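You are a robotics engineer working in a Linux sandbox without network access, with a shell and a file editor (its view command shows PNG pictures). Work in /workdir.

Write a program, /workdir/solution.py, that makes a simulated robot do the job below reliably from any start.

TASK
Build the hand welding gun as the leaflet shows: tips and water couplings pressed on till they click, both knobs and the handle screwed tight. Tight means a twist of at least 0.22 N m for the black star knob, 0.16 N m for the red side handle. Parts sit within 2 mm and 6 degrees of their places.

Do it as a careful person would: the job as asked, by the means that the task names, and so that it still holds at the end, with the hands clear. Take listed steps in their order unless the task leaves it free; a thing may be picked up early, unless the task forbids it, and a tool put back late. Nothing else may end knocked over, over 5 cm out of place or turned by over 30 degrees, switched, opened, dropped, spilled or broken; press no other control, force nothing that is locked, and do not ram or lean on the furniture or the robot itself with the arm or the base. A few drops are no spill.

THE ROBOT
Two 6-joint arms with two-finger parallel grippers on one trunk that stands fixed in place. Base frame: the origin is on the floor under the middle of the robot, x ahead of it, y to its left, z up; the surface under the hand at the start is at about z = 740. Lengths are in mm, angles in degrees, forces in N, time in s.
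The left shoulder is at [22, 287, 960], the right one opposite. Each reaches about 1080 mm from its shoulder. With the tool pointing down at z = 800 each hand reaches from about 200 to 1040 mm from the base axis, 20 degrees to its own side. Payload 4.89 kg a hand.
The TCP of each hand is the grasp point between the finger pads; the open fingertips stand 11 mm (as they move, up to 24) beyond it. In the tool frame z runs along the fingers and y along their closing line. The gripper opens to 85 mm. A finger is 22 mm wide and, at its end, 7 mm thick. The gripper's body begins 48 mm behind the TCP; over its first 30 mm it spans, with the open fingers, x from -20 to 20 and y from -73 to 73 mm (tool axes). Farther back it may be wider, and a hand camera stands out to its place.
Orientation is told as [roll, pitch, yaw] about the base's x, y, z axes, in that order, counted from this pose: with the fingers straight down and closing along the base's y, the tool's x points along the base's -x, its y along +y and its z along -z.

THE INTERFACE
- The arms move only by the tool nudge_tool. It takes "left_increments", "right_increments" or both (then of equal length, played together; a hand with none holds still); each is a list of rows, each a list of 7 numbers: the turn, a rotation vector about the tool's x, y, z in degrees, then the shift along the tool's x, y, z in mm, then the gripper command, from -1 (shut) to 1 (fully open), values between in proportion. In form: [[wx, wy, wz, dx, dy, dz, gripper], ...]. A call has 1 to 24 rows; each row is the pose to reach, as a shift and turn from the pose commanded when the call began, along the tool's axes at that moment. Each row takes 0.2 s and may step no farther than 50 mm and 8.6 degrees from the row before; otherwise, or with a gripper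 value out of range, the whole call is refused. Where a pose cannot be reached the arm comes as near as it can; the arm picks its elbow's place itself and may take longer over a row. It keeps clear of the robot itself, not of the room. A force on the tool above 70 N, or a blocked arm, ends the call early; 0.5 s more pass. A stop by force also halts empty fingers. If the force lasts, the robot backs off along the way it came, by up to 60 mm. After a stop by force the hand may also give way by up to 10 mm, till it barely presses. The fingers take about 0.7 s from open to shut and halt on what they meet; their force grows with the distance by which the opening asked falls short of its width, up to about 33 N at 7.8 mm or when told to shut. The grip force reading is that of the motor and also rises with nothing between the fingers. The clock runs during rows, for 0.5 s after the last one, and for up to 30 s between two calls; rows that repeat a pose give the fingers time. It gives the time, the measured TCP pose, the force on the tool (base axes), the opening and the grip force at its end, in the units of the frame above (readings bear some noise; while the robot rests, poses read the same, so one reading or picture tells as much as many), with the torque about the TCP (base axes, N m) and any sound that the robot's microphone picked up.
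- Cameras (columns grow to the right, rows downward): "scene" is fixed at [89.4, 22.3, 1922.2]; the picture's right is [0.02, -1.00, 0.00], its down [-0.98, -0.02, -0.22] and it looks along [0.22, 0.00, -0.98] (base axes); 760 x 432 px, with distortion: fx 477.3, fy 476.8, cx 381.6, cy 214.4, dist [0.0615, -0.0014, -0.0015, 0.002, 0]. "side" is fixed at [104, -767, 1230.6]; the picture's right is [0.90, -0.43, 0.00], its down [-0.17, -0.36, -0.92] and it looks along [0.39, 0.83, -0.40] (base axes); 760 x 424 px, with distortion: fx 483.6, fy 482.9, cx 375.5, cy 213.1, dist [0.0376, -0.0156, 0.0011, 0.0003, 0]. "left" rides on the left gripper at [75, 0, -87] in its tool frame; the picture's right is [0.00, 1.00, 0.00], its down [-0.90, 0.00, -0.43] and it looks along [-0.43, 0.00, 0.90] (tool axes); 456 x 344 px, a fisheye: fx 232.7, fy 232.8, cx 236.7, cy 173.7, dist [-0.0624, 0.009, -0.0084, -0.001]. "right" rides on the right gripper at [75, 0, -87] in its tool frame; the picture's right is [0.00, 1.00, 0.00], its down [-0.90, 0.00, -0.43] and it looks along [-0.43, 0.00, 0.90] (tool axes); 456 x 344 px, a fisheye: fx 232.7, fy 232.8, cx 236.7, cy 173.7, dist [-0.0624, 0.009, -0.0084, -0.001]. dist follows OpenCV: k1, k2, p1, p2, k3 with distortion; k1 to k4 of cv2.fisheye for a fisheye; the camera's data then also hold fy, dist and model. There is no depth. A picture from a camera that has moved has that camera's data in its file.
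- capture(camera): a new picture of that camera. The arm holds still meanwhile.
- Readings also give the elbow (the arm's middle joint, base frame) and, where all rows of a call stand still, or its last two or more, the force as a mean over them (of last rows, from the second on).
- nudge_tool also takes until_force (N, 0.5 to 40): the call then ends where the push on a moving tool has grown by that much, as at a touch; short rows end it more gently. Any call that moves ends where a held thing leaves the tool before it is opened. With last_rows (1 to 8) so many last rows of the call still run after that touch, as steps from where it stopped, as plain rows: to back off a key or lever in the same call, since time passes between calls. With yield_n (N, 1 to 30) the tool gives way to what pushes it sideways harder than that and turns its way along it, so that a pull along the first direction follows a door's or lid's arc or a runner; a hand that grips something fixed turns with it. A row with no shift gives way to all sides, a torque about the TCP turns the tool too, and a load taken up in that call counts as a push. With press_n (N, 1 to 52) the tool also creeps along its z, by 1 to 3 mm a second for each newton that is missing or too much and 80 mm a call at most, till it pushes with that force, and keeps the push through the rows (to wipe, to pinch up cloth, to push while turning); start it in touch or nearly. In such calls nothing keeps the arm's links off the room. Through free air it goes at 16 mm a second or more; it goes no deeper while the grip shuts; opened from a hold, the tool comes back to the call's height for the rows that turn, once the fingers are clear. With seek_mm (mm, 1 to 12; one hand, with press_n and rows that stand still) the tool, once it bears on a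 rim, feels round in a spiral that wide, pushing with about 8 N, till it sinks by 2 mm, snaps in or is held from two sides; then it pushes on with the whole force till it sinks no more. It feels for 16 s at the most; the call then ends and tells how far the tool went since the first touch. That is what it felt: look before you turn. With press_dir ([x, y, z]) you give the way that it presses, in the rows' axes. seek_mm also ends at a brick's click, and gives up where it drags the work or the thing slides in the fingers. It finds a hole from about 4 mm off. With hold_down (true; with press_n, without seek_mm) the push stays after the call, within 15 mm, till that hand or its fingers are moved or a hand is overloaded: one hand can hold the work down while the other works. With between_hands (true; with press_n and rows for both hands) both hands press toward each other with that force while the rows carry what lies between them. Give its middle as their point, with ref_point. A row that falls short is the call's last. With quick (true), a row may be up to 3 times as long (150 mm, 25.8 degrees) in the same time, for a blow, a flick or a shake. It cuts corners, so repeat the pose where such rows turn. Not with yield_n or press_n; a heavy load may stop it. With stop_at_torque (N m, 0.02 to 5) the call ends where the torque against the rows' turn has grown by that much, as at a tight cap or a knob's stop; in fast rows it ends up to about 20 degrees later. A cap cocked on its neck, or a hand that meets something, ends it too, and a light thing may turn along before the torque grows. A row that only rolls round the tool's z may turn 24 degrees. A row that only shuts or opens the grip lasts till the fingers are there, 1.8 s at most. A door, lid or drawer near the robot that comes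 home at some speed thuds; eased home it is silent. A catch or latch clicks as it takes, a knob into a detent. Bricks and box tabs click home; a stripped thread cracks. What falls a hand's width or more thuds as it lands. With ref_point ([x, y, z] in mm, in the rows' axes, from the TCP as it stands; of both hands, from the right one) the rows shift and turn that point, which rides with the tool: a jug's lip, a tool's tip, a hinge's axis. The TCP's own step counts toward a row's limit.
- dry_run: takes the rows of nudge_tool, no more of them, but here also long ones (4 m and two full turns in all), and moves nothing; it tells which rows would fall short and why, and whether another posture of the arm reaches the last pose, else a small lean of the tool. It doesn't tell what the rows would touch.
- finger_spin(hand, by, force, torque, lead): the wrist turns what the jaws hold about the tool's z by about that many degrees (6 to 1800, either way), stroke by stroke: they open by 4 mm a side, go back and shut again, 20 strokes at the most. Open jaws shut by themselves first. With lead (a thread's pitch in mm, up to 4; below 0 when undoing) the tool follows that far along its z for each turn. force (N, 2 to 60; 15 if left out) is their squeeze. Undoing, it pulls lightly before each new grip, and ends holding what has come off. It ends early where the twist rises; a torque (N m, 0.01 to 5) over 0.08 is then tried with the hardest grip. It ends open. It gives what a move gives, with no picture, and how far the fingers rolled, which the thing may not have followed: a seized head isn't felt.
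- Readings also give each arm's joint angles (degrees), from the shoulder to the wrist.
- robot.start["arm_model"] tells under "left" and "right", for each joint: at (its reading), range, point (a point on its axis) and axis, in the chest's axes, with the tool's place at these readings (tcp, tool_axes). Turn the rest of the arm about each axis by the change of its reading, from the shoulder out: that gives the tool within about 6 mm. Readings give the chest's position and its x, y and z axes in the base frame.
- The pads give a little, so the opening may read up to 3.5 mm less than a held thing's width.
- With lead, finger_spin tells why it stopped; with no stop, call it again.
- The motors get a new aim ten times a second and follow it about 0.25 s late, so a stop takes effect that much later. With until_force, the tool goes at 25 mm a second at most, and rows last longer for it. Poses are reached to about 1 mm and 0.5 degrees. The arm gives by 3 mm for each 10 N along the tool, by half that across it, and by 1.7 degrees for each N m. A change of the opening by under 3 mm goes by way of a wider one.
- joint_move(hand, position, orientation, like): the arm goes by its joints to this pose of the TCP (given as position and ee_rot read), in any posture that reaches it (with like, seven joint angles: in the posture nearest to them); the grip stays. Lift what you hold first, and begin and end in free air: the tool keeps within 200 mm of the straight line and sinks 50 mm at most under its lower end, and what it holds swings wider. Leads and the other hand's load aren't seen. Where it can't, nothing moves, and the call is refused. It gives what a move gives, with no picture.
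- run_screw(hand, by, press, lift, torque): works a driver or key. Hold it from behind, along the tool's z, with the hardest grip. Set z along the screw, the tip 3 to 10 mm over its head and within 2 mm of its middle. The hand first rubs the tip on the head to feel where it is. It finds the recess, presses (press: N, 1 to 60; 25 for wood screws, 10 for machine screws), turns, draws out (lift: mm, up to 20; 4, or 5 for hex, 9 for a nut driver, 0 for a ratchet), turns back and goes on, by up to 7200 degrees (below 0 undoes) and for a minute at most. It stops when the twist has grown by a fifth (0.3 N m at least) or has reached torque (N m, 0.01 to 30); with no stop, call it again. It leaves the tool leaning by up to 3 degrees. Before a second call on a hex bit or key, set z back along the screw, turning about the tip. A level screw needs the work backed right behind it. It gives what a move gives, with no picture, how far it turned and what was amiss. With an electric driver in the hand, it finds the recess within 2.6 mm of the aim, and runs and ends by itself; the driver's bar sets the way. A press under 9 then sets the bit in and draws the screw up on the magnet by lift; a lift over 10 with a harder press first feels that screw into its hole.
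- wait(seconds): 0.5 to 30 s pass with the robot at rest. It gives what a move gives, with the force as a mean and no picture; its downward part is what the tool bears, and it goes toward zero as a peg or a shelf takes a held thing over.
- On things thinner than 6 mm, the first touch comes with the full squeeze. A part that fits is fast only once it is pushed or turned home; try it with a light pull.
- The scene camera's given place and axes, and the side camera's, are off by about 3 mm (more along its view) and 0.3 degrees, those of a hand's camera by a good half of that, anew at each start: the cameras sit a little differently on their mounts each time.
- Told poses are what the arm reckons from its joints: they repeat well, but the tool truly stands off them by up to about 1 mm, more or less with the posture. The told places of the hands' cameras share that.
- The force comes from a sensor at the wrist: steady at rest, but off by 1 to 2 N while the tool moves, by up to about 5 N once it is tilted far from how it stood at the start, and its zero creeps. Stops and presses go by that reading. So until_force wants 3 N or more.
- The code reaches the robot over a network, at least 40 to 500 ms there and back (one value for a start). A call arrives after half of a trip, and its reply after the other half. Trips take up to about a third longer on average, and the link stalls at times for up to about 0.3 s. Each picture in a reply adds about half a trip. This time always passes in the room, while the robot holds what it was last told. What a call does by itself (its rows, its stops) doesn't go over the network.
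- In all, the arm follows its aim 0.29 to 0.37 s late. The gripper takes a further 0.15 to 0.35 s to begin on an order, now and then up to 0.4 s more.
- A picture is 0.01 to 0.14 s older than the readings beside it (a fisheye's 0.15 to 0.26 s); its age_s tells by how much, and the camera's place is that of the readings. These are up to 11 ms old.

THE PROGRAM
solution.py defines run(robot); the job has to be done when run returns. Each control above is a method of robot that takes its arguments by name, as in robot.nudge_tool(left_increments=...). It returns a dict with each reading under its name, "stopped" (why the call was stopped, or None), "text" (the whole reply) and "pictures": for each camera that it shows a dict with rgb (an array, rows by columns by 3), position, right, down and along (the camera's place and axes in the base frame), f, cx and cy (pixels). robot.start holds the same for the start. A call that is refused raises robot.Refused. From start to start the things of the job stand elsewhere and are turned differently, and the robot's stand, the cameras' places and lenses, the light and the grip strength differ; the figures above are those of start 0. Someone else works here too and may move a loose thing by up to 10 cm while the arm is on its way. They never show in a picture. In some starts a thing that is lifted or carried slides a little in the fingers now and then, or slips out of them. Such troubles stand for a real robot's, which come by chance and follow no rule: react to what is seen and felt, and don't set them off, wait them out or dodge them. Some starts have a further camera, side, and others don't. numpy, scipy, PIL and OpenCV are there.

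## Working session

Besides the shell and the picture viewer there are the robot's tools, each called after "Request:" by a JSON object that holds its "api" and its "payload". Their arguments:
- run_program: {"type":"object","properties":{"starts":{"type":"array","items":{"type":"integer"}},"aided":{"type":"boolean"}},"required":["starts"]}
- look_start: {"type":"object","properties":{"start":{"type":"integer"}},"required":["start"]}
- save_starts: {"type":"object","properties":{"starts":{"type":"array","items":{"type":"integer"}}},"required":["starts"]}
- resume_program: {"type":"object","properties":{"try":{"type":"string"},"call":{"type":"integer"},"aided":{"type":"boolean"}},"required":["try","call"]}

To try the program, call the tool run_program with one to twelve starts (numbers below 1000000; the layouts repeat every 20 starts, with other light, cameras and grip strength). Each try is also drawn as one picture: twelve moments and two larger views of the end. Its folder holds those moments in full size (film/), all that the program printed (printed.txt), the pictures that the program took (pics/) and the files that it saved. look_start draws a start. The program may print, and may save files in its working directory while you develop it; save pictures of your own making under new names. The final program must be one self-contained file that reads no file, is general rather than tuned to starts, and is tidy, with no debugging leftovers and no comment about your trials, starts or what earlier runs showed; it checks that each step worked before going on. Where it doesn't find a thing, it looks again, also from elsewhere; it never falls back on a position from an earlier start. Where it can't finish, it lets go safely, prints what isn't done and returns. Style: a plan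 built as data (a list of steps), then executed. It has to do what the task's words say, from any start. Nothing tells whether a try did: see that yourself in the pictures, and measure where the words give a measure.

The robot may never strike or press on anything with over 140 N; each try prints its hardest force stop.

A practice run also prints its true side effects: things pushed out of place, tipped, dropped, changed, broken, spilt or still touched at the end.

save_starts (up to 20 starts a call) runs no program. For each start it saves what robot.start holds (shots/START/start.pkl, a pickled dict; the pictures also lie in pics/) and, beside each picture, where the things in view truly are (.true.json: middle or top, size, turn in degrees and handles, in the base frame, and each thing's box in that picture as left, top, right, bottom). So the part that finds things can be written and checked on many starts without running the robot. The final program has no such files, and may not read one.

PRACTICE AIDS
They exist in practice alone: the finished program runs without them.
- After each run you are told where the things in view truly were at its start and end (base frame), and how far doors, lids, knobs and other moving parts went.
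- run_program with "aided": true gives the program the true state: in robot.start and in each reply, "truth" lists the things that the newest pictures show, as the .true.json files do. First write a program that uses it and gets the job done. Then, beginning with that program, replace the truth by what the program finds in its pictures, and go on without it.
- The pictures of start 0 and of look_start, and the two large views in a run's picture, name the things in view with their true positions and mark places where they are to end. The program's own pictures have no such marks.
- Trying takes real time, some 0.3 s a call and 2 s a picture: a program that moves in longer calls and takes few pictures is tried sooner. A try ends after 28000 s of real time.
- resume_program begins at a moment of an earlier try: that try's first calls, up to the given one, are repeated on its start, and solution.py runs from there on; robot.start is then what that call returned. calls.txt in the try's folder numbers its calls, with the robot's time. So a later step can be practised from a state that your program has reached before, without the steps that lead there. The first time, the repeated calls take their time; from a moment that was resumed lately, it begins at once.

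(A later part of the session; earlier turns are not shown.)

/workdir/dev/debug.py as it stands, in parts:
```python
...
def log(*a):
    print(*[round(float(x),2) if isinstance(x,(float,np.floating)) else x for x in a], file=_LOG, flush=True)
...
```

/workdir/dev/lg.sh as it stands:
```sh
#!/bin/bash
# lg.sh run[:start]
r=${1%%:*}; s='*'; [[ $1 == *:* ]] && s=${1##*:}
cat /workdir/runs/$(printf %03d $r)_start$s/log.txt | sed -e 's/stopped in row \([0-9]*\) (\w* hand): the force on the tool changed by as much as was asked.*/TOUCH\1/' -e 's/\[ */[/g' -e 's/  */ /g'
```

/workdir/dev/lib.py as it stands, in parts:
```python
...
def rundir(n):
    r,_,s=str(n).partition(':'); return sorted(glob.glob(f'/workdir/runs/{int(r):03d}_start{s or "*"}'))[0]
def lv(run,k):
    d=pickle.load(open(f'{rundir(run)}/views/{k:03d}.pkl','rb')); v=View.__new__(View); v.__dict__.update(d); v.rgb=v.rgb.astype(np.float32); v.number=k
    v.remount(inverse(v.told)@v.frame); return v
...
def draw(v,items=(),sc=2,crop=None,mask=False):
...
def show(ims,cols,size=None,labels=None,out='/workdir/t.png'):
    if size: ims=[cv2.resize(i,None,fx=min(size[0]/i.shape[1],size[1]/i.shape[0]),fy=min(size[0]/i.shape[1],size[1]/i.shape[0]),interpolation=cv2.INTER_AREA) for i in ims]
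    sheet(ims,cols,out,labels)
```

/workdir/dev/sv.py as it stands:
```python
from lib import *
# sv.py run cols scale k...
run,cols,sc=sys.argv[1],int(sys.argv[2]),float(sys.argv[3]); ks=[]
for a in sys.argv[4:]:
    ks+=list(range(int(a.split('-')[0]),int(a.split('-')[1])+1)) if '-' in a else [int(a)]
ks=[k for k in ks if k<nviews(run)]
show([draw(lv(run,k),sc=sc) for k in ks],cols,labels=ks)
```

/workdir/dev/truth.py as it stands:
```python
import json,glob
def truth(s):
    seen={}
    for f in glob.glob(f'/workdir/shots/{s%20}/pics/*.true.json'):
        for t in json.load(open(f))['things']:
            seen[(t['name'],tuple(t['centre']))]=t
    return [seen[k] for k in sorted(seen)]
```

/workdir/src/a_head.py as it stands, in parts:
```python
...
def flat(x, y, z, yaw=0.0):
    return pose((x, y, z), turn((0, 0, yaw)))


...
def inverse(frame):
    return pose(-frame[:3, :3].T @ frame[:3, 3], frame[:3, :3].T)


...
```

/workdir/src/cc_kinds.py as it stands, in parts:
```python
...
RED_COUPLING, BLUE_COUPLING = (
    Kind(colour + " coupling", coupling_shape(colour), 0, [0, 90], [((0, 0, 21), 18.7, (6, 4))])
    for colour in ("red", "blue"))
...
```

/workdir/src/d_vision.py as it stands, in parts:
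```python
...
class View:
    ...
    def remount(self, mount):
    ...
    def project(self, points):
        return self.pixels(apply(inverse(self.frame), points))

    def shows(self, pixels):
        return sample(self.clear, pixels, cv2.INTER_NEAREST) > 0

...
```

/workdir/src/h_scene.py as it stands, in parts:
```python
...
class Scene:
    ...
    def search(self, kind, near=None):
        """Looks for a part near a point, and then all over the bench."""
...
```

View /workdir/runs/012_start23/film.png

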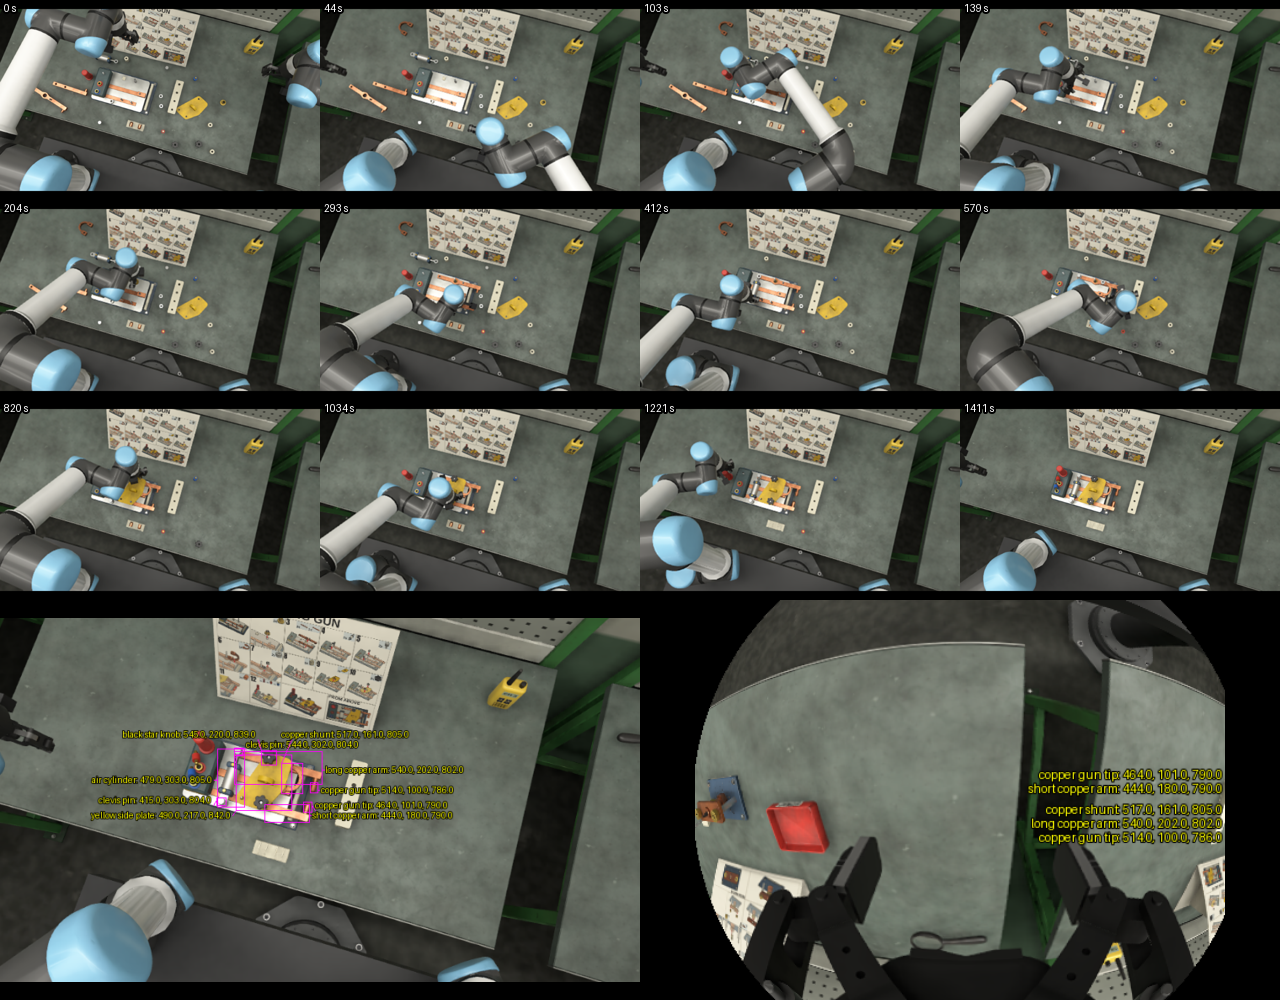

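```bash
cd /workdir && dev/lg.sh 12 | sed -n '/== side plate/,$p' | grep -v '^ \[' | grep -v 'out of reach' | grep -v '^ view' | cut -c1-260 | awk '/^ #/{ if ($0 ~ /TOUCH|heard|stopped|went|rolled|turned|click/ ) print; next} {print}' | head -120
```

```text
== side plate on the spacers
way side plate left 0.39 0.0 0.27 0.12 0.0 28
close look side plate [(array([0.18, -0.38, 0. ]), array([0., 0., 1.]), -117.32385342752153, np.float64(0.43741155003926807))]
gauge [0.15 -0.1 -0. -0. 0. -0.06] 0.91 [0.24 -0.08 -0.21 0. -0.31 -0.08] 0.92
gauge [0.46 -0.46 -0. -0. 0. -0.12] 0.87 [0.55 -0.45 -0.15 -0. -0.29 -0.09] 0.87
jig [-0.12 -0.01 0. ] 0.89
 #454 t=720.0 l p=[489.3 211.7 858. ] r=[-0.1, 0.0, 90.1] F=[1.4 -0.2 1. ] T=[0.04 0.15 -0.01] w=12.0 g=26.6 TOUCH8
landed [-0.56 -0.23 -0.28]
placed [-0.75 -0.09 0. ] 0.15 0.85
== knob on the pivot
way star knob left 0.17 0.0 0.11 0.06 0.0 48.2
close look star knob [(array([1.12, 0.9 , 0. ]), array([0., 0., 1.]), 12.003839168032556, np.float64(0.2765915522417914))]
gauge [0.46 0.24 0. -0. 0. 0.05] 0.68 [0.44 0.24 -0.04 0. -0.37 0.03] 0.69
gauge [-0.69 -0.49 0. -0. -0. -0.07] 0.68 [-0.76 -0.47 -0.08 0. -0.75 -0.17] 0.7
jig [-0.55 -0.06 0. ] 0.87
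 #472 t=748.2 l p=[545.2 220.4 865.6] r=[-0.1, 0.0, 30.0] F=[0.3 -0.5 1. ] T=[0.1 0.01 0.02] w=32.0 g=26.9 TOUCH6
landed [0.96 0.35 6.62]
 #474 t=753.0 l p=[545.2 220.4 865.6] r=[-0.2, 0.0, 30.5] F=[1. -0.6 0.9] T=[0.05 0.18 -0.01] w=32.0 g=27.4 the left tool went since the first touch: [0.0, 0.0, 0.0] stopped in row 4 (left hand): it sank and bears again, or is held from two sides; the commande
sought [0.96 0.35 6.62]
 #475 t=820.0 l p=[544.6 219.8 863.2] r=[-0.5, -0.8, -149.8] F=[0.8 -0.3 0.2] T=[0.04 0.14 0.02] w=48.0 g=0.0 fingers rolled: 1080.0 strokes: 7
spun [0.36 -0.25 4.22]
 #476 t=885.3 l p=[545.6 220.3 861.1] r=[-0.4, -0.6, -159.8] F=[0.7 0.3 0.6] T=[-0.06 0.12 0. ] w=48.0 g=0.0 fingers rolled: 910.0 strokes: 6
spun [1.36 0.25 2.12]
 #477 t=920.6 l p=[544.8 220. 860.8] r=[-0.2, 1.2, -22.9] F=[0.9 -0.3 0.8] T=[0.03 0.15 0.01] w=48.0 g=0.1 fingers rolled: 203.0 strokes: 4 stopped: the twist at the wrist rose to the torque asked for
spun [0.56 -0.05 1.82]
placed [-0.58 0.39 0. ] 6.47 0.65
== knob on the threaded stud
way star knob left 0.15 0.0 0.07 0.08 0.0 48.2
close look star knob [(array([-0.14, -0.46, 0. ]), array([0., 0., 1.]), 19.694627398750942, np.float64(0.288905957159114))]
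gauge [-0.09 0.71 0. 0. -0. 0.08] 0.64 [-0.46 0.71 0.41 -0. -0.67 0.15] 0.64
gauge [2.87 -0.78 0. 0. 0. 0.03] 0.52 [1.68 -0.76 1.91 0. 1. 0.01] 0.66
jig [-0.56 0.02 0. ] 0.92
 #495 t=948.3 l p=[435.9 205.5 876. ] r=[0.0, -0.7, 29.9] F=[0.6 -0.1 0. ] T=[0.03 0.1 0. ] w=32.0 g=26.7 TOUCH4
landed [0.12 -0.18 14.98]
 #497 t=964.7 l p=[435.7 206.1 868.8] r=[-0.2, -0.4, 30.1] F=[1.1 -0.2 1. ] T=[0. 0.1 -0.01] w=32.0 g=27.0 the left tool went since the first touch: [-0.2, 0.6, -0.2] stopped in row 4 (left hand): it sank and bears again, or is held from two sides; the command
sought [-0.08 0.42 7.78]
 #498 t=1033.7 l p=[434.5 204.7 865.6] r=[0.2, 0.2, -150.2] F=[0.9 -0.5 0.3] T=[0.08 0.16 0. ] w=48.0 g=0.1 fingers rolled: 1080.0 strokes: 7
spun [-1.28 -0.98 4.58]
 #499 t=1099.1 l p=[434.8 205.2 863.9] r=[0.4, 0.5, -159.8] F=[0.9 -0.4 0.4] T=[0.05 0.14 0. ] w=48.0 g=0.0 fingers rolled: 910.0 strokes: 6
spun [-0.98 -0.48 2.88]
 #500 t=1135.4 l p=[434.8 205.1 863.5] r=[-0.1, -0.6, -1.1] F=[0.4 0. 0.3] T=[0.02 0.07 -0.01] w=48.0 g=0.1 fingers rolled: 254.0 strokes: 4 stopped: the twist at the wrist rose to the torque asked for
spun [-0.98 -0.58 2.48]
placed [-0.64 -0.16 0. ] -2.71 0.37
== tip on the long arm
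way tip left 3.05 1.0 0.04 2.01 0.0 31.8
close look tip [(array([1.07, -0.21, 0. ]), array([-1. , -0.05, 0. ]), -176.9257298758334, 0.19176033052121383)]
gauge [-0.94 0.48 0. 0. 0. 0.16] 0.56 [0.48 -0.04 0.05 -0. -18.27 -0.04] 0.53
gauge [0.46 0.04 0. 0. 0. 0.1 ] 0.34 [-5.41 -0.32 0.71 0. 22.58 -0.08] 0.67
jig [-0.35 0.27 0. ] 0.74
 #520 t=1162.8 l p=[498.1 101.2 807.4] r=[-0.1, -22.6, 0.1] F=[1.2 -0.2 -1. ] T=[0.04 0.36 0. ] w=16.0 g=27.3 TOUCH4
landed [-9.13 -0.1 -1.1 ]
 #521 t=1172.1 l p=[520.6 100.3 804.6] r=[0.6, -13.6, 0.5] F=[-0.1 0.3 1.1] T=[0.03 0.28 0. ] w=15.6 g=26.9 the left tool went since the first touch: [22.6, -1.0, -3.3] stopped in row 4 (left hand): it sank and bears again, or is held from two sides; the comma
pressed [13.37 -1. -3.9 ]
placed [-1.51 0.01 0. ] 2.85 0.49
== tip on the short arm
way tip left 3.02 1.0 0.01 2.01 0.0 31.8
close look tip [(array([-0.74, -0.69, 0. ]), array([1. , -0.03, 0. ]), -1.558534727963852, 0.20026650277889982)]
gauge [-0.17 -0.81 0. -0. 0. -0.11] 0.62 [-1.93 -0.01 1.37 -0. -5.93 -0.29] 0.63
gauge [-0.91 -0.51 0. 0. 0. -0.09] 0.5 [-2.87 0.36 2.96 -0. -6.28 0.08] 0.63
jig [-0.09 0.38 0. ] 0.82
 #541 t=1199.0 l p=[476.3 101.8 814.8] r=[0.0, 6.3, -0.2] F=[0. -0.4 0.5] T=[0.04 0. -0.01] w=16.0 g=27.5 TOUCH2
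landed [16.58 -0.19 0.65]
 #542 t=1206.0 l p=[454.3 101.1 810.3] r=[-0.8, -2.9, 0.1] F=[3.1 -0.7 0.3] T=[0.12 0.32 -0.03] w=15.6 g=26.6 the left tool went since the first touch: [-21.0, -0.7, -4.3] heard: snap stopped in row 4 (left hand): it sank and bears again, or is held from two s
pressed [-5.42 -0.89 -3.85]
placed [2.5 -0.28 0. ] -0.08 0.47
== side handle
way side handle left 0.01 0.0 0.01 0.01 0.0 44.6
close look side handle [(array([0.56, 0.43, 0. ]), array([0., 0., 1.]), 0.0, np.float64(0.25588581650605025))]
gauge [-0.16 -0.12 0. -0. 0. -0. ] 0.69 [0.17 -0.15 -0.44 -0. 0.01 0. ] 0.7
gauge [-0.43 0.1 0. -0. -0. -0. ] 0.59 [0.27 0.02 -0.9 0. -0.01 0. ] 0.61
jig [0.11 0.04 0. ] 0.8
 #560 t=1233.3 l p=[533. 377.3 904.2] r=[0.1, 0.1, 30.0] F=[0.3 -0.9 0.7] T=[0.14 0.01 0. ] w=28.8 g=26.3 TOUCH3
landed [0.11 0.31 1.52]
 #562 t=1239.0 l p=[533. 377.2 904.1] r=[0.1, 0.0, 30.0] F=[0.9 -0.1 0.6] T=[0.16 0.05 -0.01] w=28.8 g=26.9 the left tool went since the first touch: [0.0, 0.0, 0.0] stopped in row 4 (left hand): it sank and bears again, or is held from two sides; the commande
sought [0.11 0.21 1.42]
 #563 t=1304.9 l p=[532.7 377.6 902.9] r=[0.9, -0.3, -139.7] F=[0. -1.3 -0.1] T=[0.21 0.03 0. ] w=42.8 g=0.0 fingers rolled: 1070.0 strokes: 7
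spun [-0.19 0.61 0.22]
 #564 t=1326.0 l p=[533.1 377.6 903. ] r=[-0.4, 0.2, 34.9] F=[0.4 -1. 0.5] T=[0.15 0.07 0.01] w=43.6 g=0.1 fingers rolled: 0.0 strokes: 2 stopped: the twist at the wrist rose to the torque asked for
spun [0.21 0.61 0.32]
placed [-0.68 -0.54 0. ] 0.0 0.59
== red coupling
way red coupling left 0.02 0.0 0.0 0.02 0.0 34.7
close look red coupling [(array([-5.91, 2.29, 0. ]), array([0., 0., 1.]), 0.0, np.float64(0.09709130351958085))]
gauge [-0.2 -0.24 0. 0. -0. -0. ] 0.15 [2.81 0.08 -8.82 0. -25.23 -0.12] 0.25
gauge [0.36 0.42 0. -0. -0. -0. ] 0.3 [5.81 0.15 -8.94 0. -1.3 0.15] 0.32
jig [-0.33 0.3 0. ] 0.84
 #582 t=1355.8 l p=[484.2 380.6 879.8] r=[0.1, 25.2, 29.9] F=[-1. -1.8 0.2] T=[0.22 -0.12 -0.06] w=18.8 g=27.1 TOUCH7
landed [-0.11 0.07 29.29]
 #583 t=1362.9 l p=[485.1 383.4 862.1] r=[-4.9, 16.5, 26.3] F=[-2.3 -1. 1.9] T=[0.23 -0.19 -0.01] w=18.8 g=26.6 the left tool went since the first touch: [1.6, 2.9, -16.0] stopped in row 4 (left hand): it sank and bears again, or is held from two sides; the co
pressed [0.79 2.87 11.59]
placed [1.01 -0.34 0. ] 0.0 0.36
== blue coupling
way blue coupling left 0.02 0.0 0.01 0.0 0.0 34.7
close look blue coupling [(array([-5.18, 2.61, 0. ]), array([0., 0., 1.]), 0.0, np.float64(0.1067501063265426))]
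gauge [-0.09 0.55 0. -0. -0. -0. ] 0.17 [2.22 0.43 -9.28 -0. -26.07 0.01] 0.26
gauge [-0. -0.19 0. -0. -0. 0.02] 0.21 [8.4 -0.3 -8.88 -0. 3.61 -0.04] 0.33
jig [0.16 0.24 0. ] 0.78
 #601 t=1391.8 l p=[447.9 383.1 862.7] r=[-0.1, 22.1, 30.1] F=[-0.1 -1.2 -0.1] T=[0.2 -0.06 -0.05] w=18.8 g=26.4 TOUCH3
landed [1.46 1.29 24.23]
 #602 t=1403.2 l p=[454.2 386.4 849. ] r=[-1.1, 27.5, 28.6] F=[0.2 -0.6 1.2] T=[0.19 -0.1 -0.05] w=18.4 g=26.6 the left tool went since the first touch: [5.0, 3.0, -11.8] stopped in row 4 (left hand): it sank and bears again, or is held from two sides; the com
pressed [7.76 4.59 10.53]
placed [1.07 0.09 0. ] 0.0 0.41
```

```bash
cd /workdir && dev/lg.sh 12 | sed -n '/== tip on the long/,$p' | grep -E '^==|^ view' | tr '\n' ' '; cd dev; n=$(ls ../runs/012_start23/views | wc -l); echo $n; python3 sv.py 12 4 1.1 $((n-8))-$((n-1))
```

```text
== tip on the long arm  view 97  view 98  view 99  view 100  view 101 == tip on the short arm  view 102  view 103  view 104  view 105  view 106 == side handle  view 107  view 108  view 109  view 110  view 111 == red coupling  view 112  view 113  view 114  view 115 == blue coupling  view 116  view 117  view 118  view 119 120
```

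View /workdir/t.png

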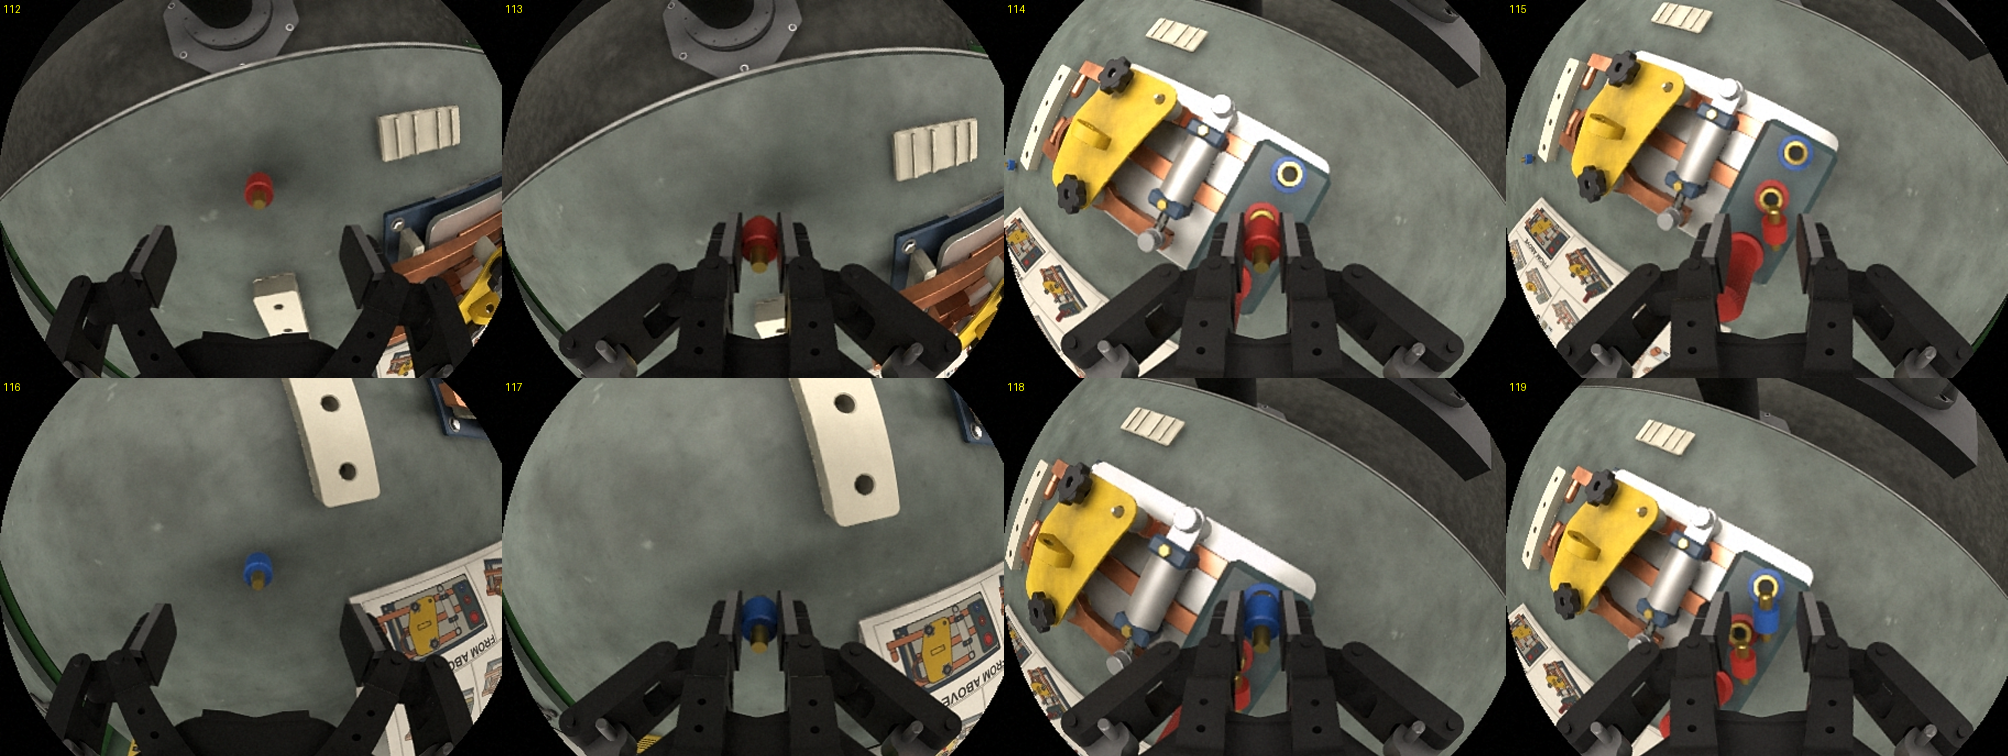

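```bash
cd /workdir/dev && cat > t15.py <<'E'
from lib import *
ims=[]
for k,c in ((112,(235,172)),(113,(235,220)),(115,(243,200)),(116,(235,175)),(117,(235,220)),(119,(225,220))):
    v=lv(12,k); x,y=c; ims.append(cv2.resize(v.rgb[y-45:y+45,x-40:x+40].astype(np.uint8),None,fx=4,fy=4,interpolation=cv2.INTER_CUBIC))
# survey views of the couplings in 11 and 12
import re
for run in (11,12):
    L=open(rundir(run)+'/log.txt').read()
    for col in ('red','blue'):
        p=np.array(re.search(f'found {col} coupling \[(.*?)\]',L).group(1).split(),float)
        vs=[lv(run,k) for k in range(30)]
        vs=[v for v in vs if v.shows(v.project([p]))[0]]
        vs.sort(key=lambda v:np.linalg.norm(v.eye-p))
        for v in vs[:3]:
            x,y=np.round(v.project([p])[0]).astype(int); im=cv2.copyMakeBorder(v.rgb.astype(np.uint8),50,50,50,50,0); x+=50;y+=50
            ims.append(cv2.resize(im[y-22:y+23,x-20:x+20],None,fx=8,fy=8,interpolation=cv2.INTER_CUBIC))
show(ims,6)
E
python3 t15.py; dev=1; ./lg.sh 12 | grep 'found.*coupl'; cat data.py | head -40
```

```text
found red coupling [345.25 17.34 760.5 ] 0.0 1.0 0.18
found blue coupling [649.61 -66.52 760.5 ] 0.0 1.0 0.14
from lib import *
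import os
RUNS={s:(f'8:{s}' if s<22 else f'9:{s}') for s in (20,21,22,23,24,25,26,27,28,31,35,36,38,39)}
def load(s):
    V=[lv(RUNS[s],k) for k in range(nviews(RUNS[s]))]
    return [v for v in V if v.tool[2,3]>1000],[v for v in V if v.tool[2,3]<=1000]
def trueG(s):
    m=np.mean([t['centre'] for t in truth(s) if 'tip' in t['name']],0); return flat(m[0]+210.5,m[1]+61,740,-90)
def calibrated(s):
    hi,lo=load(s); jig=jig_shape(); G=trueG(s); out={}
    for side in ('left','right'):
        vs=[v for v in lo if v.side==side]
        if len(vs)<3: continue
        n,sup=adjust(jig,vs,lambda v,n: inverse(v.told@step(n[:6]))@G@step(n[6:]),(2,2,2,.2,.2,.2,5,5,1,0,0,3),(6,5,4,3,2,1.5,1.5))
        out[side]=(n,sup)
        for v in hi+lo:
            if v.side==side: v.remount(step(n[:6]))
    return hi,lo,out
if __name__=='__main__':
    ims=[]
    for s in RUNS:
        hi,lo,out=calibrated(s)
        for side in ('left','right'):
            med=np.array([np.median(v.rgb[40:190,130:330].reshape(-1,3),0) for v in hi if v.side==side])
            print(s,side[0],np.median(med,0),med[:,1].astype(int),*(out[side] if side in out else ()))/workdir/dev/t15.py:10: SyntaxWarning: invalid escape sequence '\['
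  p=np.array(re.search(f'found {col} coupling \[(.*?)\]',L).group(1).split(),float)
```

View /workdir/t.png

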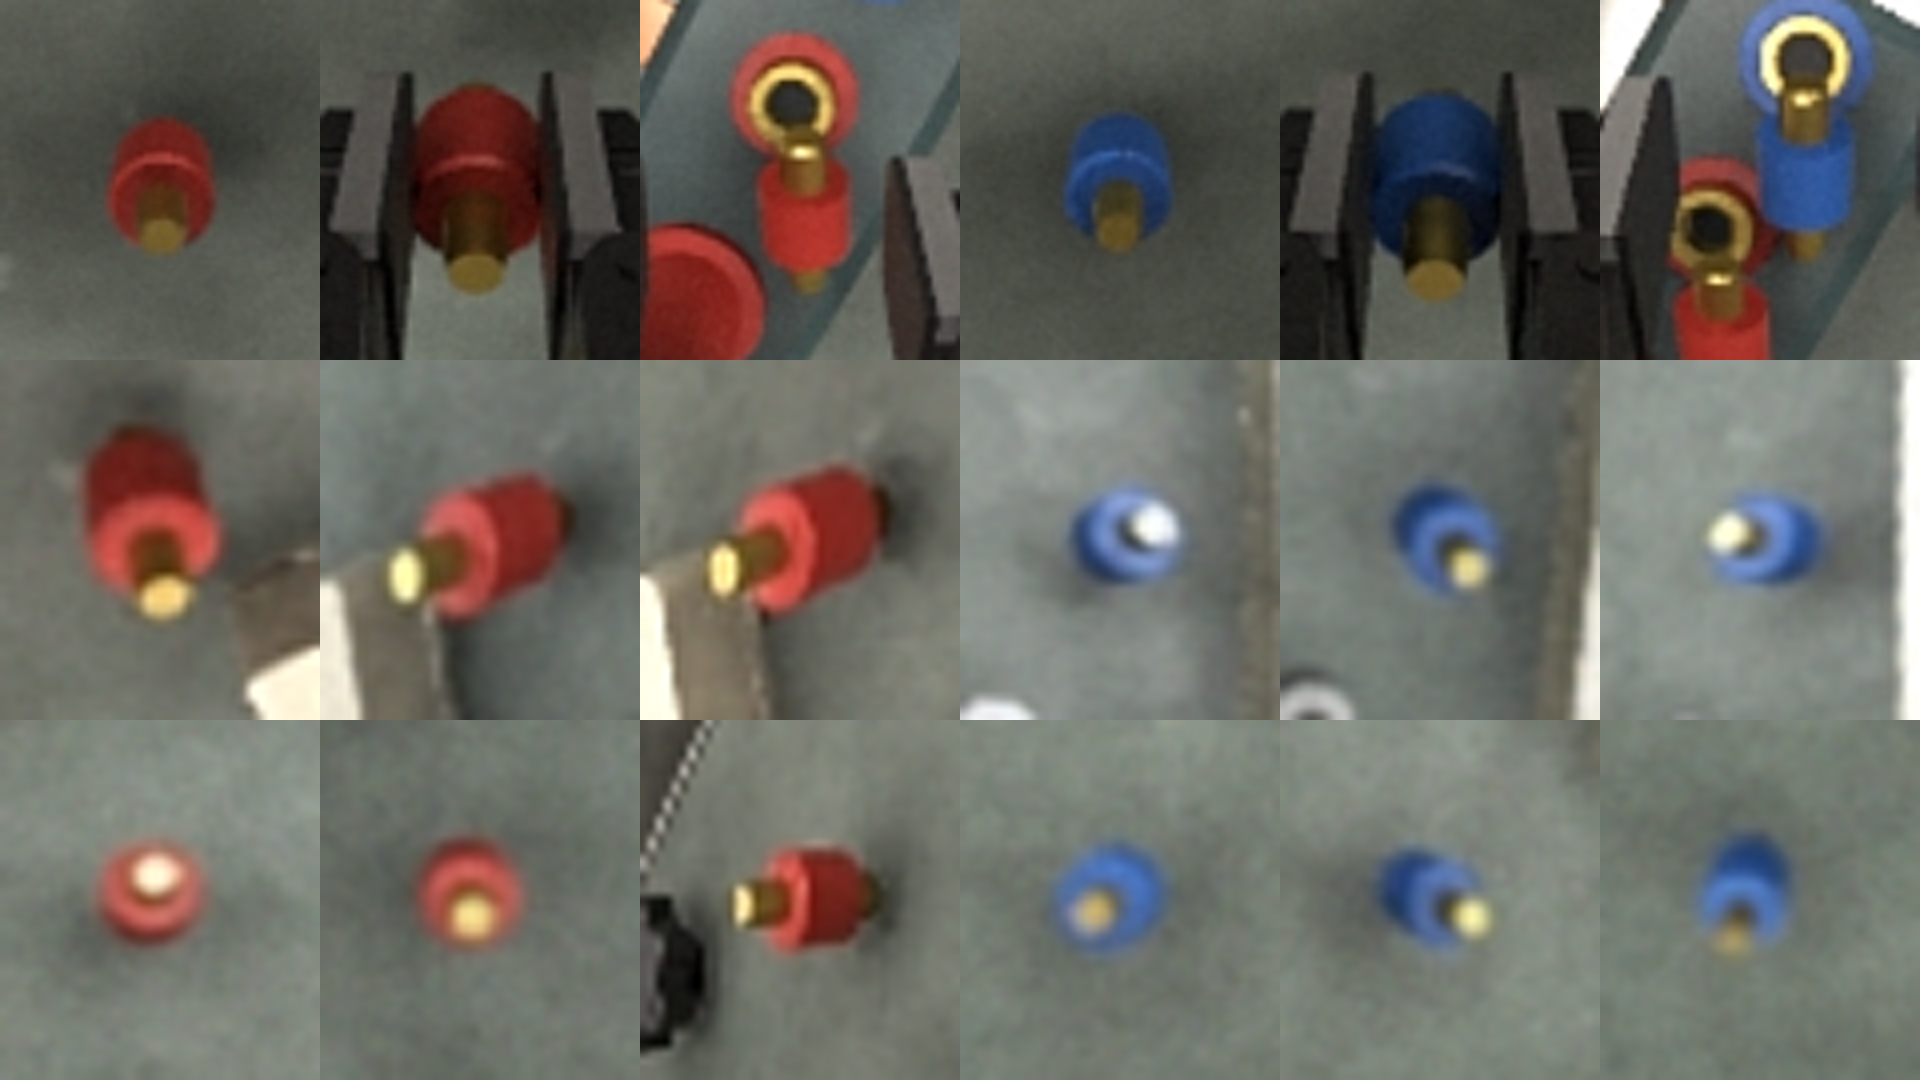

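```bash
cd /workdir/dev && cat > t15.py <<'E'
from lib import *
import re
ims=[]
for run,col,ks in ((12,'red',(112,)),(12,'blue',(116,)),(11,'red',())):
    L=open(rundir(run)+'/log.txt').read()
    p=np.array(re.search(rf'found {col} coupling \[(.*?)\]',L).group(1).split(),float)
    vs=[lv(run,k) for k in range(30)]
    for v in vs: v.remount(lv(run,40).told@np.eye(4) if 0 else inverse(v.told)@v.frame)
    vs=[v for v in vs if v.shows(v.project([p]))[0]]
    vs.sort(key=lambda v:np.linalg.norm(v.eye-p))
    vs=[lv(run,k) for k in ks]+vs
    for v in vs[:4]:
        ims.append(cv2.resize(draw(v,[(RED_COUPLING.shape,flat(p[0],p[1],740))],sc=8,crop=10),(400,400)))
show(ims,4)
print([ (t['name'],t['centre'],t.get('size')) for t in truth(23) if 'coupl' in t['name'] or 'tip' in t['name']])
E
python3 t15.py; cat truth.py
```

```text
[('copper gun tip', [335.0, 137.0, 756.0], [16.0, 16.0, 23.0]), ('copper gun tip', [335.0, 181.0, 756.0], [16.0, 16.0, 23.0])]
import json,glob
def truth(s):
    seen={}
    for f in glob.glob(f'/workdir/shots/{s%20}/pics/*.true.json'):
        for t in json.load(open(f))['things']:
            seen[(t['name'],tuple(t['centre']))]=t
    return [seen[k] for k in sorted(seen)]
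```

View /workdir/t.png

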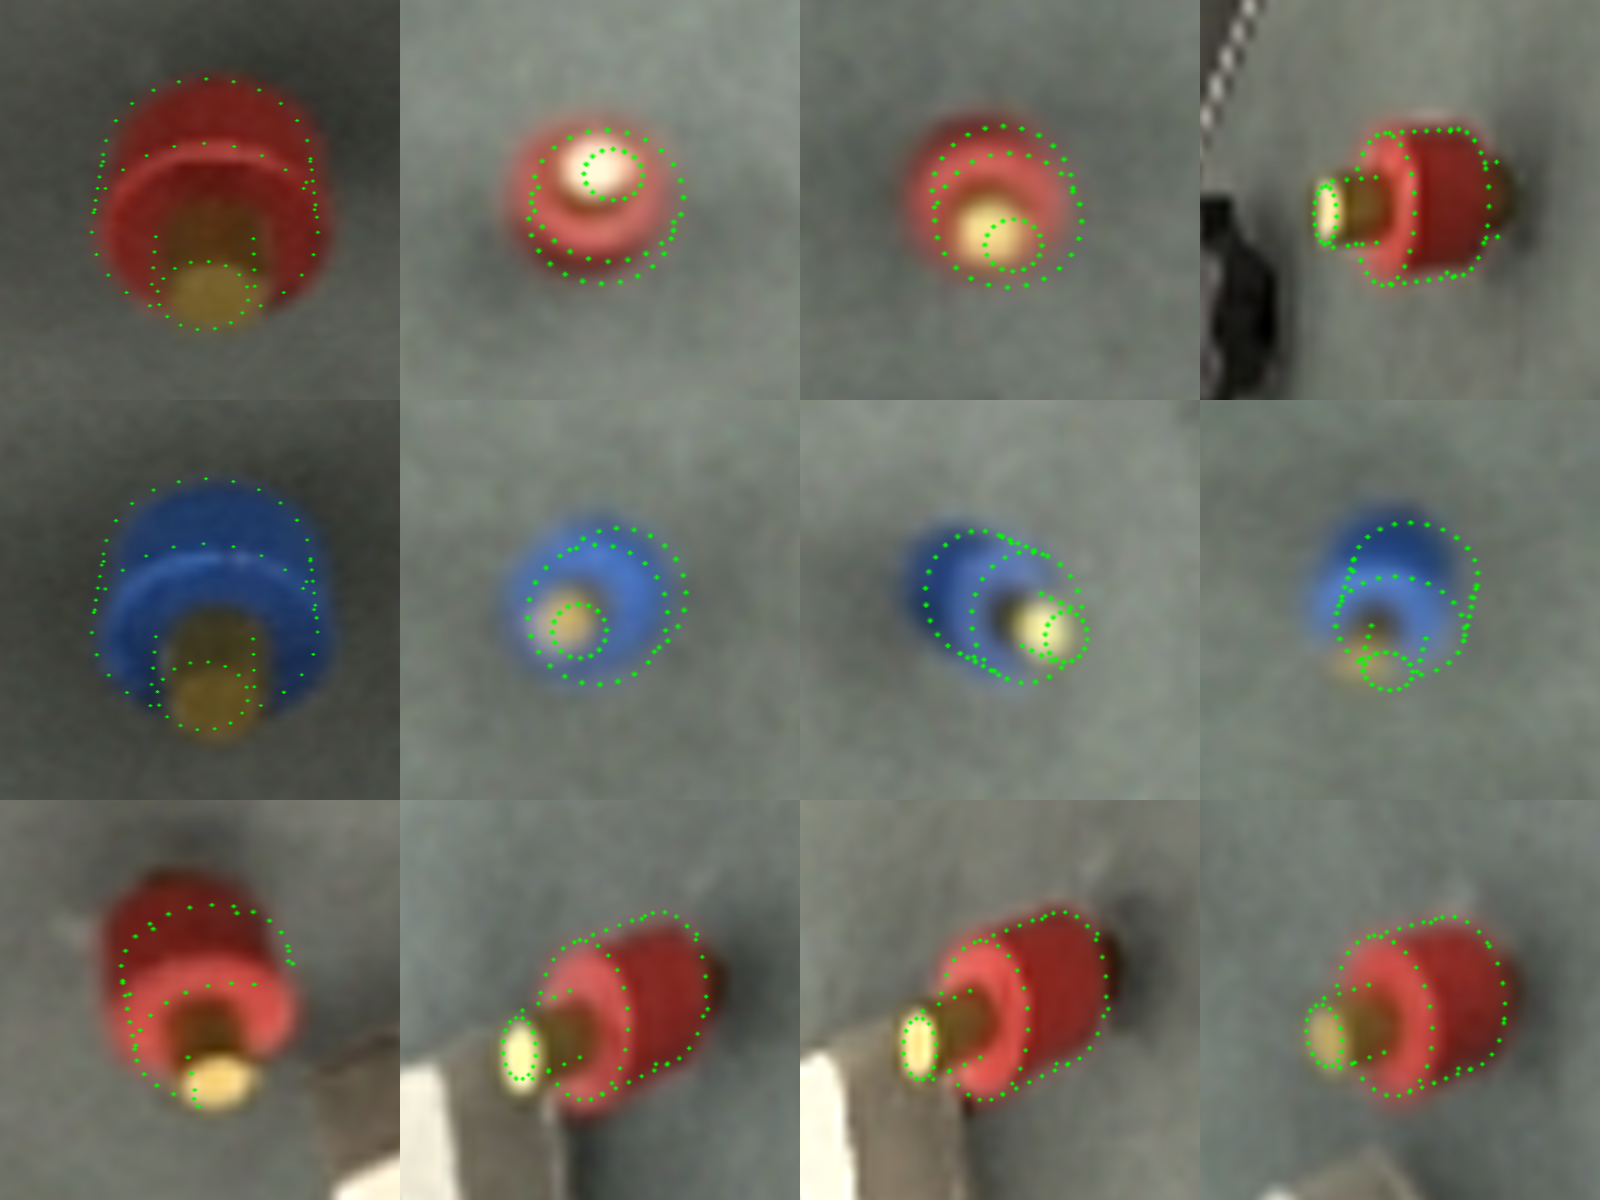

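```bash
cd /workdir/dev && cat > t16.py <<'E'
from lib import *
ims=[]
for k in range(97,107):
    v=lv(12,k); ims.append(cv2.resize(v.rgb[130:290,155:315].astype(np.uint8),None,fx=2.4,fy=2.4,interpolation=cv2.INTER_CUBIC))
show(ims,5,labels=range(97,107))
E
python3 t16.py; ./lg.sh 12 | sed -n '/== tip on the long/,/== tip on the short/p' | grep -v '^ \[' | cut -c1-330
```

```text
== tip on the long arm
way tip left 3.05 1.0 0.04 2.01 0.0 31.8
 #506 t=1144.5 l p=[333. 136.7 827.8] r=[0.0, 0.3, 0.4] F=[0.2 0.1 1.1] T=[-0.02 0.05 0.02] w=85.2 g=0.1
 view 97
close look tip [(array([1.07, -0.21, 0. ]), array([-1. , -0.05, 0. ]), -176.9257298758334, 0.19176033052121383)]
 #510 t=1149.3 l p=[334.6 136.9 785.2] r=[0.2, -0.1, 3.0] F=[0.4 -1. 0.5] T=[0.16 0.09 0. ] w=32.4 g=0.2
 #511 t=1150.7 l p=[334.7 136.9 777.2] r=[0.2, -0.1, 3.0] F=[1.2 -0.9 0.6] T=[0.13 0.19 0.01] w=32.4 g=0.2
 #512 t=1152.1 l p=[334.6 137.3 777.4] r=[-0.2, -0.2, 2.9] F=[0.4 1.7 1.3] T=[0.1 0.17 -0.02] w=16.0 g=26.9
 #513 t=1154.0 l p=[334.7 136.7 802.2] r=[-0.3, -0.3, 3.0] F=[0.8 -0.5 0. ] T=[0.09 0.14 -0.01] w=16.0 g=27.0
 view 98
gauge [-0.94 0.48 0. 0. 0. 0.16] 0.56 [0.48 -0.04 0.05 -0. -18.27 -0.04] 0.53
 #515 t=1157.4 l p=[503.2 100.9 812.2] r=[-0.2, 0.1, 0.5] F=[1.2 -1.2 0.1] T=[0.17 0.18 0.01] w=16.0 g=27.5
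 view 99
gauge [0.46 0.04 0. 0. 0. 0.1 ] 0.34 [-5.41 -0.32 0.71 0. 22.58 -0.08] 0.67
jig [-0.35 0.27 0. ] 0.74
 #517 t=1159.7 l p=[490.3 101.5 812.4] r=[-0.1, -22.7, 0.1] F=[2. 0. 0.] T=[0.05 0.32 0.01] w=16.0 g=26.3
 #518 t=1161.0 l p=[490.4 101.4 808.5] r=[-0.1, -22.6, 0.1] F=[2.1 -0.3 -0.1] T=[0.09 0.32 0.02] w=16.0 g=26.6
 view 100
 #520 t=1162.8 l p=[498.1 101.2 807.4] r=[-0.1, -22.6, 0.1] F=[1.2 -0.2 -1. ] T=[0.04 0.36 0. ] w=16.0 g=27.3 TOUCH4
landed [-9.13 -0.1 -1.1 ]
 #521 t=1172.1 l p=[520.6 100.3 804.6] r=[0.6, -13.6, 0.5] F=[-0.1 0.3 1.1] T=[0.03 0.28 0. ] w=15.6 g=26.9 the left tool went since the first touch: [22.6, -1.0, -3.3] stopped in row 4 (left hand): it sank and bears again, or is held from two sides; the commanded pose is now the measured one
pressed [13.37 -1. -3.9 ]
 #522 t=1174.0 l p=[520.6 100.3 804.6] r=[0.6, -13.6, 0.5] F=[1.4 0. 0.4] T=[0.02 0.22 0.02] w=23.6 g=0.1
 #523 t=1175.9 l p=[520.8 100.3 859.3] r=[0.6, -13.6, 0.5] F=[1.8 0. 0.6] T=[0.03 0.28 0. ] w=24.0 g=0.0
 view 101
placed [-1.51 0.01 0. ] 2.85 0.49
== tip on the short arm
```

View /workdir/t.png

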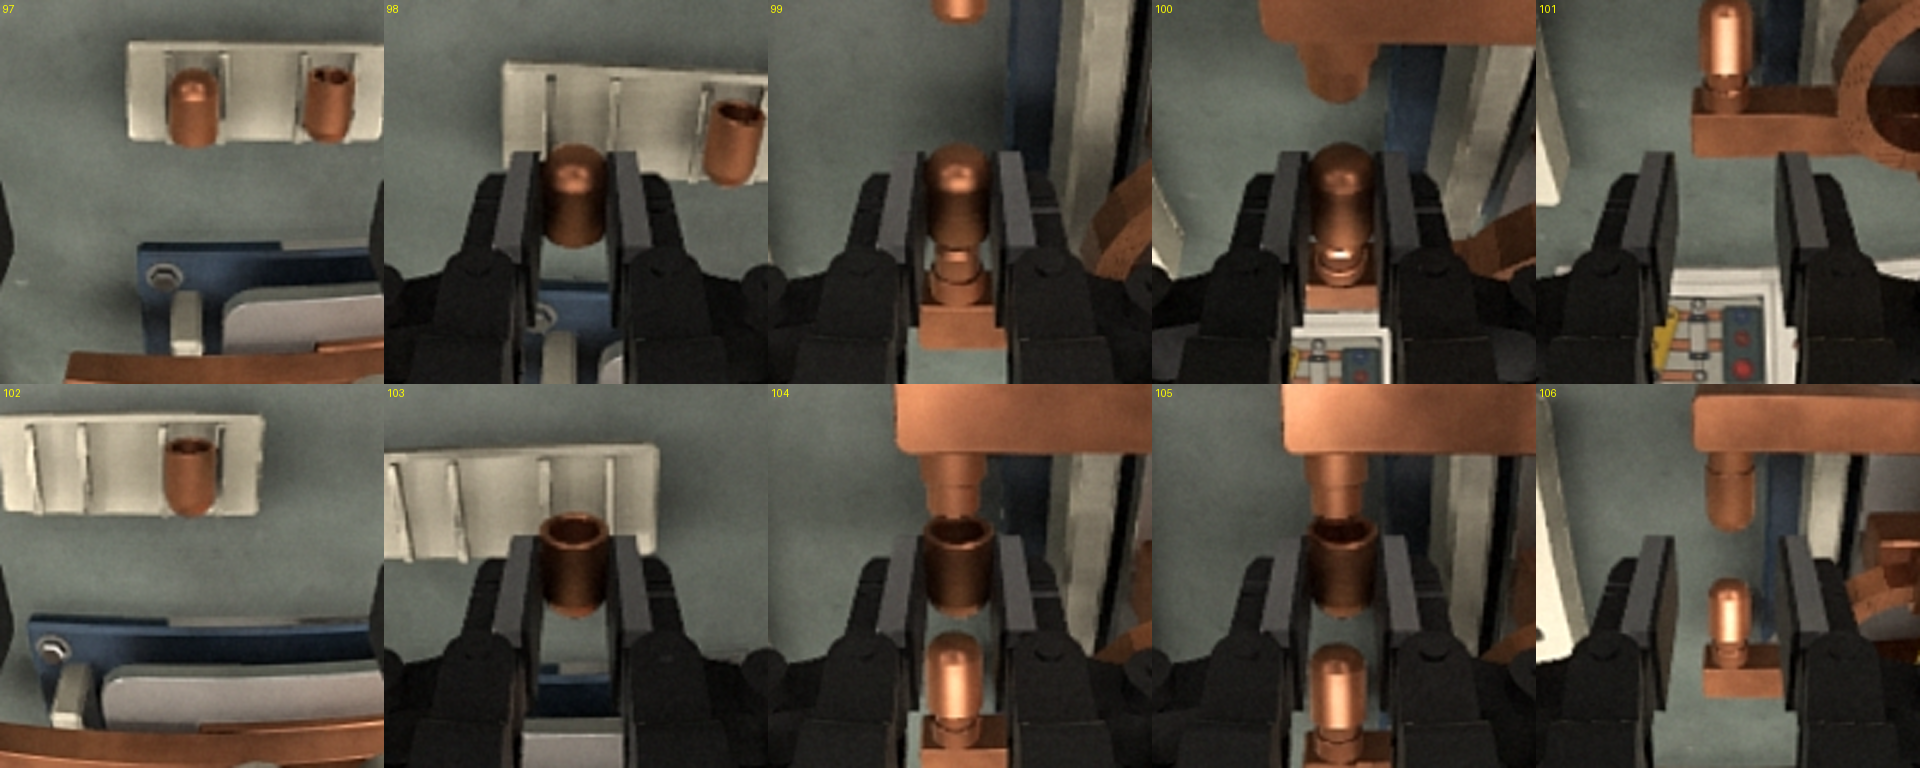

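```bash
cd /workdir && sed -n '128,134p;156,160p;246,251p' runs/012_start23/calls.txt | cut -c1-400; dev/lg.sh 12 | sed -n '/== short arm/,/== air cyl/p' | cut -c1-250 | tail -12;  dev/lg.sh 12 | sed -n '/== clevis pin through the rod/,/== shunt/p' | grep -v -e '^ \[' -e 'out of reach' | cut -c1-200 | head -20; ls dev
```

```text
128 294.0 s nudge_tool
129 295.8 s nudge_tool
130 296.1 s capture
131 296.9 s dry_run
132 297.1 s dry_run
133 297.7 s dry_run
134 297.9 s dry_run
156 308.5 s dry_run
157 308.7 s dry_run
158 309.5 s dry_run
159 309.7 s dry_run
160 310.4 s dry_run
246 419.4 s capture
247 425.0 s nudge_tool
248 425.2 s dry_run
249 425.5 s dry_run
250 425.9 s dry_run
251 426.1 s dry_run
gauge [-0.04 -0.05 -0. 0. 0. -0.14] 0.68 [0.28 0.04 3.63 -0. 3.6 -0.29] 0.79
jig [0.11 -0.07 0. ] 0.79
 #126 t=279.9 l p=[435.3 179.2 878.8] r=[0.1, -3.5, 89.8] F=[0.6 0.1 -4.1] T=[0.02 0.09 -0.01] w=18.0 g=26.5
 #127 t=283.6 l p=[434.9 179.5 824.2] r=[-0.2, -3.9, 89.9] F=[0.5 -0.1 -3.8] T=[0.03 0.07 -0.02] w=18.0 g=27.0 TOUCH15
landed [-0.02 0.5 12.07]
 #128 t=292.6 l p=[434.9 179.1 812.3] r=[-0.3, -3.9, 90.0] F=[0.6 -0.3 -3.7] T=[0.07 0.12 0. ] w=18.0 g=26.7 the left tool went since the first touch: [-0.1, -0.4, -1.2] stopped in row 4 (left hand): it sank and bears again, or is held from two sides
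sought [-0.02 0.1 0.17]
 #129 t=294.0 l p=[435. 179.2 812.4] r=[-0.3, -3.9, 90.0] F=[0.7 -0.1 0.3] T=[0. 0.1 0. ] w=33.6 g=0.1
 #130 t=295.8 l p=[434.6 179.4 867.1] r=[-0.3, -3.9, 90.0] F=[0.6 -0.1 0.1] T=[0.04 0.08 -0.03] w=33.6 g=0.0
 view 42
placed [0.04 0.45 0. ] -0.0 0.73
== air cylinder between post and long arm
== clevis pin through the rod's eye
 #248 t=425.0 l p=[400.1 650.5 1040.3] r=[-0.1, -0.1, -0.2] F=[0.7 0.4 0.1] T=[-0.06 0.09 -0.02] w=84.8 g=0.1
TROUBLE no way to take hold
 #273 t=435.2 r p=[399.5 -649.7 1040.8] r=[-0.2, -0.1, 0.1] F=[0.4 -1.1 -0.1] T=[0.16 0.1 0.02] w=85.2 g=0.0
TROUBLE no way to take hold
 #298 t=447.0 r p=[399.5 -649.7 1040.8] r=[-0.2, -0.1, 0.1] F=[0.7 -0.9 0.1] T=[0.15 0.15 0. ] w=85.2 g=0.1
way clevis pin right 1.62 1.5 0.08 0.04 0.0 33.8
 #309 t=457.7 r p=[322.4 124.3 878.7] r=[0.0, 0.2, 106.9] F=[0.5 -0.8 -0.4] T=[0.14 0.07 0.02] w=85.2 g=0.0
 #310 t=460.1 r p=[303.8 325.6 839. ] r=[0.0, -0.1, 135.2] F=[0.3 -0.5 -0.1] T=[0.06 0.05 0. ] w=85.2 g=0.2
 view 55
close look clevis pin [(array([-1.33, 0.17, 0. ]), array([0., 0., 1.]), 0.0, np.float64(0.1782484129243426))]
 #314 t=464.7 r p=[302.5 326.9 789.3] r=[0.0, -0.1, 135.2] F=[0.8 -0.8 0. ] T=[0.14 0.14 0. ] w=33.6 g=0.1
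 #315 t=465.9 r p=[302.6 326.8 789.4] r=[0.0, -0.1, 135.2] F=[0.6 -0.3 0.2] T=[0.08 0.09 0. ] w=34.0 g=0.0
 #316 t=467.6 r p=[302.6 326.8 789.4] r=[0.0, -0.1, 135.2] F=[0.6 -0.5 0.1] T=[0.1 0.09 -0.01] w=18.0 g=27.4
 #317 t=469.4 r p=[302.7 326.7 814.9] r=[0.0, -0.1, 135.2] F=[-0.3 -0.8 -0.4] T=[0.12 -0.02 0. ] w=18.0 g=26.6
 view 56
gauge [0.33 0.67 -0. 0. 0. -0.03] 0.41 [-1.28 1.33 1.33 0. 4.97 -0.15] 0.59
 #319 t=473.4 r p=[549.9 295.5 866.5] r=[-0.3, -4.6, 119.9] F=[1. -0.5 -1. ] T=[0.09 0.17 0.01] w=18.0 g=27.4
 view 57
gauge [-0.38 0.2 -0. -0. 0. -0.01] 0.6 [-0.55 0.25 0.27 -0. -0.93 0. ] 0.66
all.py
base.py
cam.py
data.py
debug.py
e1.py
e2.py
e3.py
e4.py
e5.py
e6.py
fitjig.py
fitjig2.py
fitjig3.py
fitp2.py
fitp3.py
fitp4.py
fitparts.py
fw.py
fw2.py
jigpar.pkl
jigpar2.pkl
leaf.py
lg.sh
lib.py
mk.sh
mont.py
sheet.py
side1.py
sv.py
t1.py
t10.py
t11.py
t12.py
t13.py
t14.py
t15.py
t16.py
t2.py
t3.py
t4.py
t5.py
t6.py
t7.py
t8.py
t9.py
truth.py
views0.pkl
worlds.pkl
```

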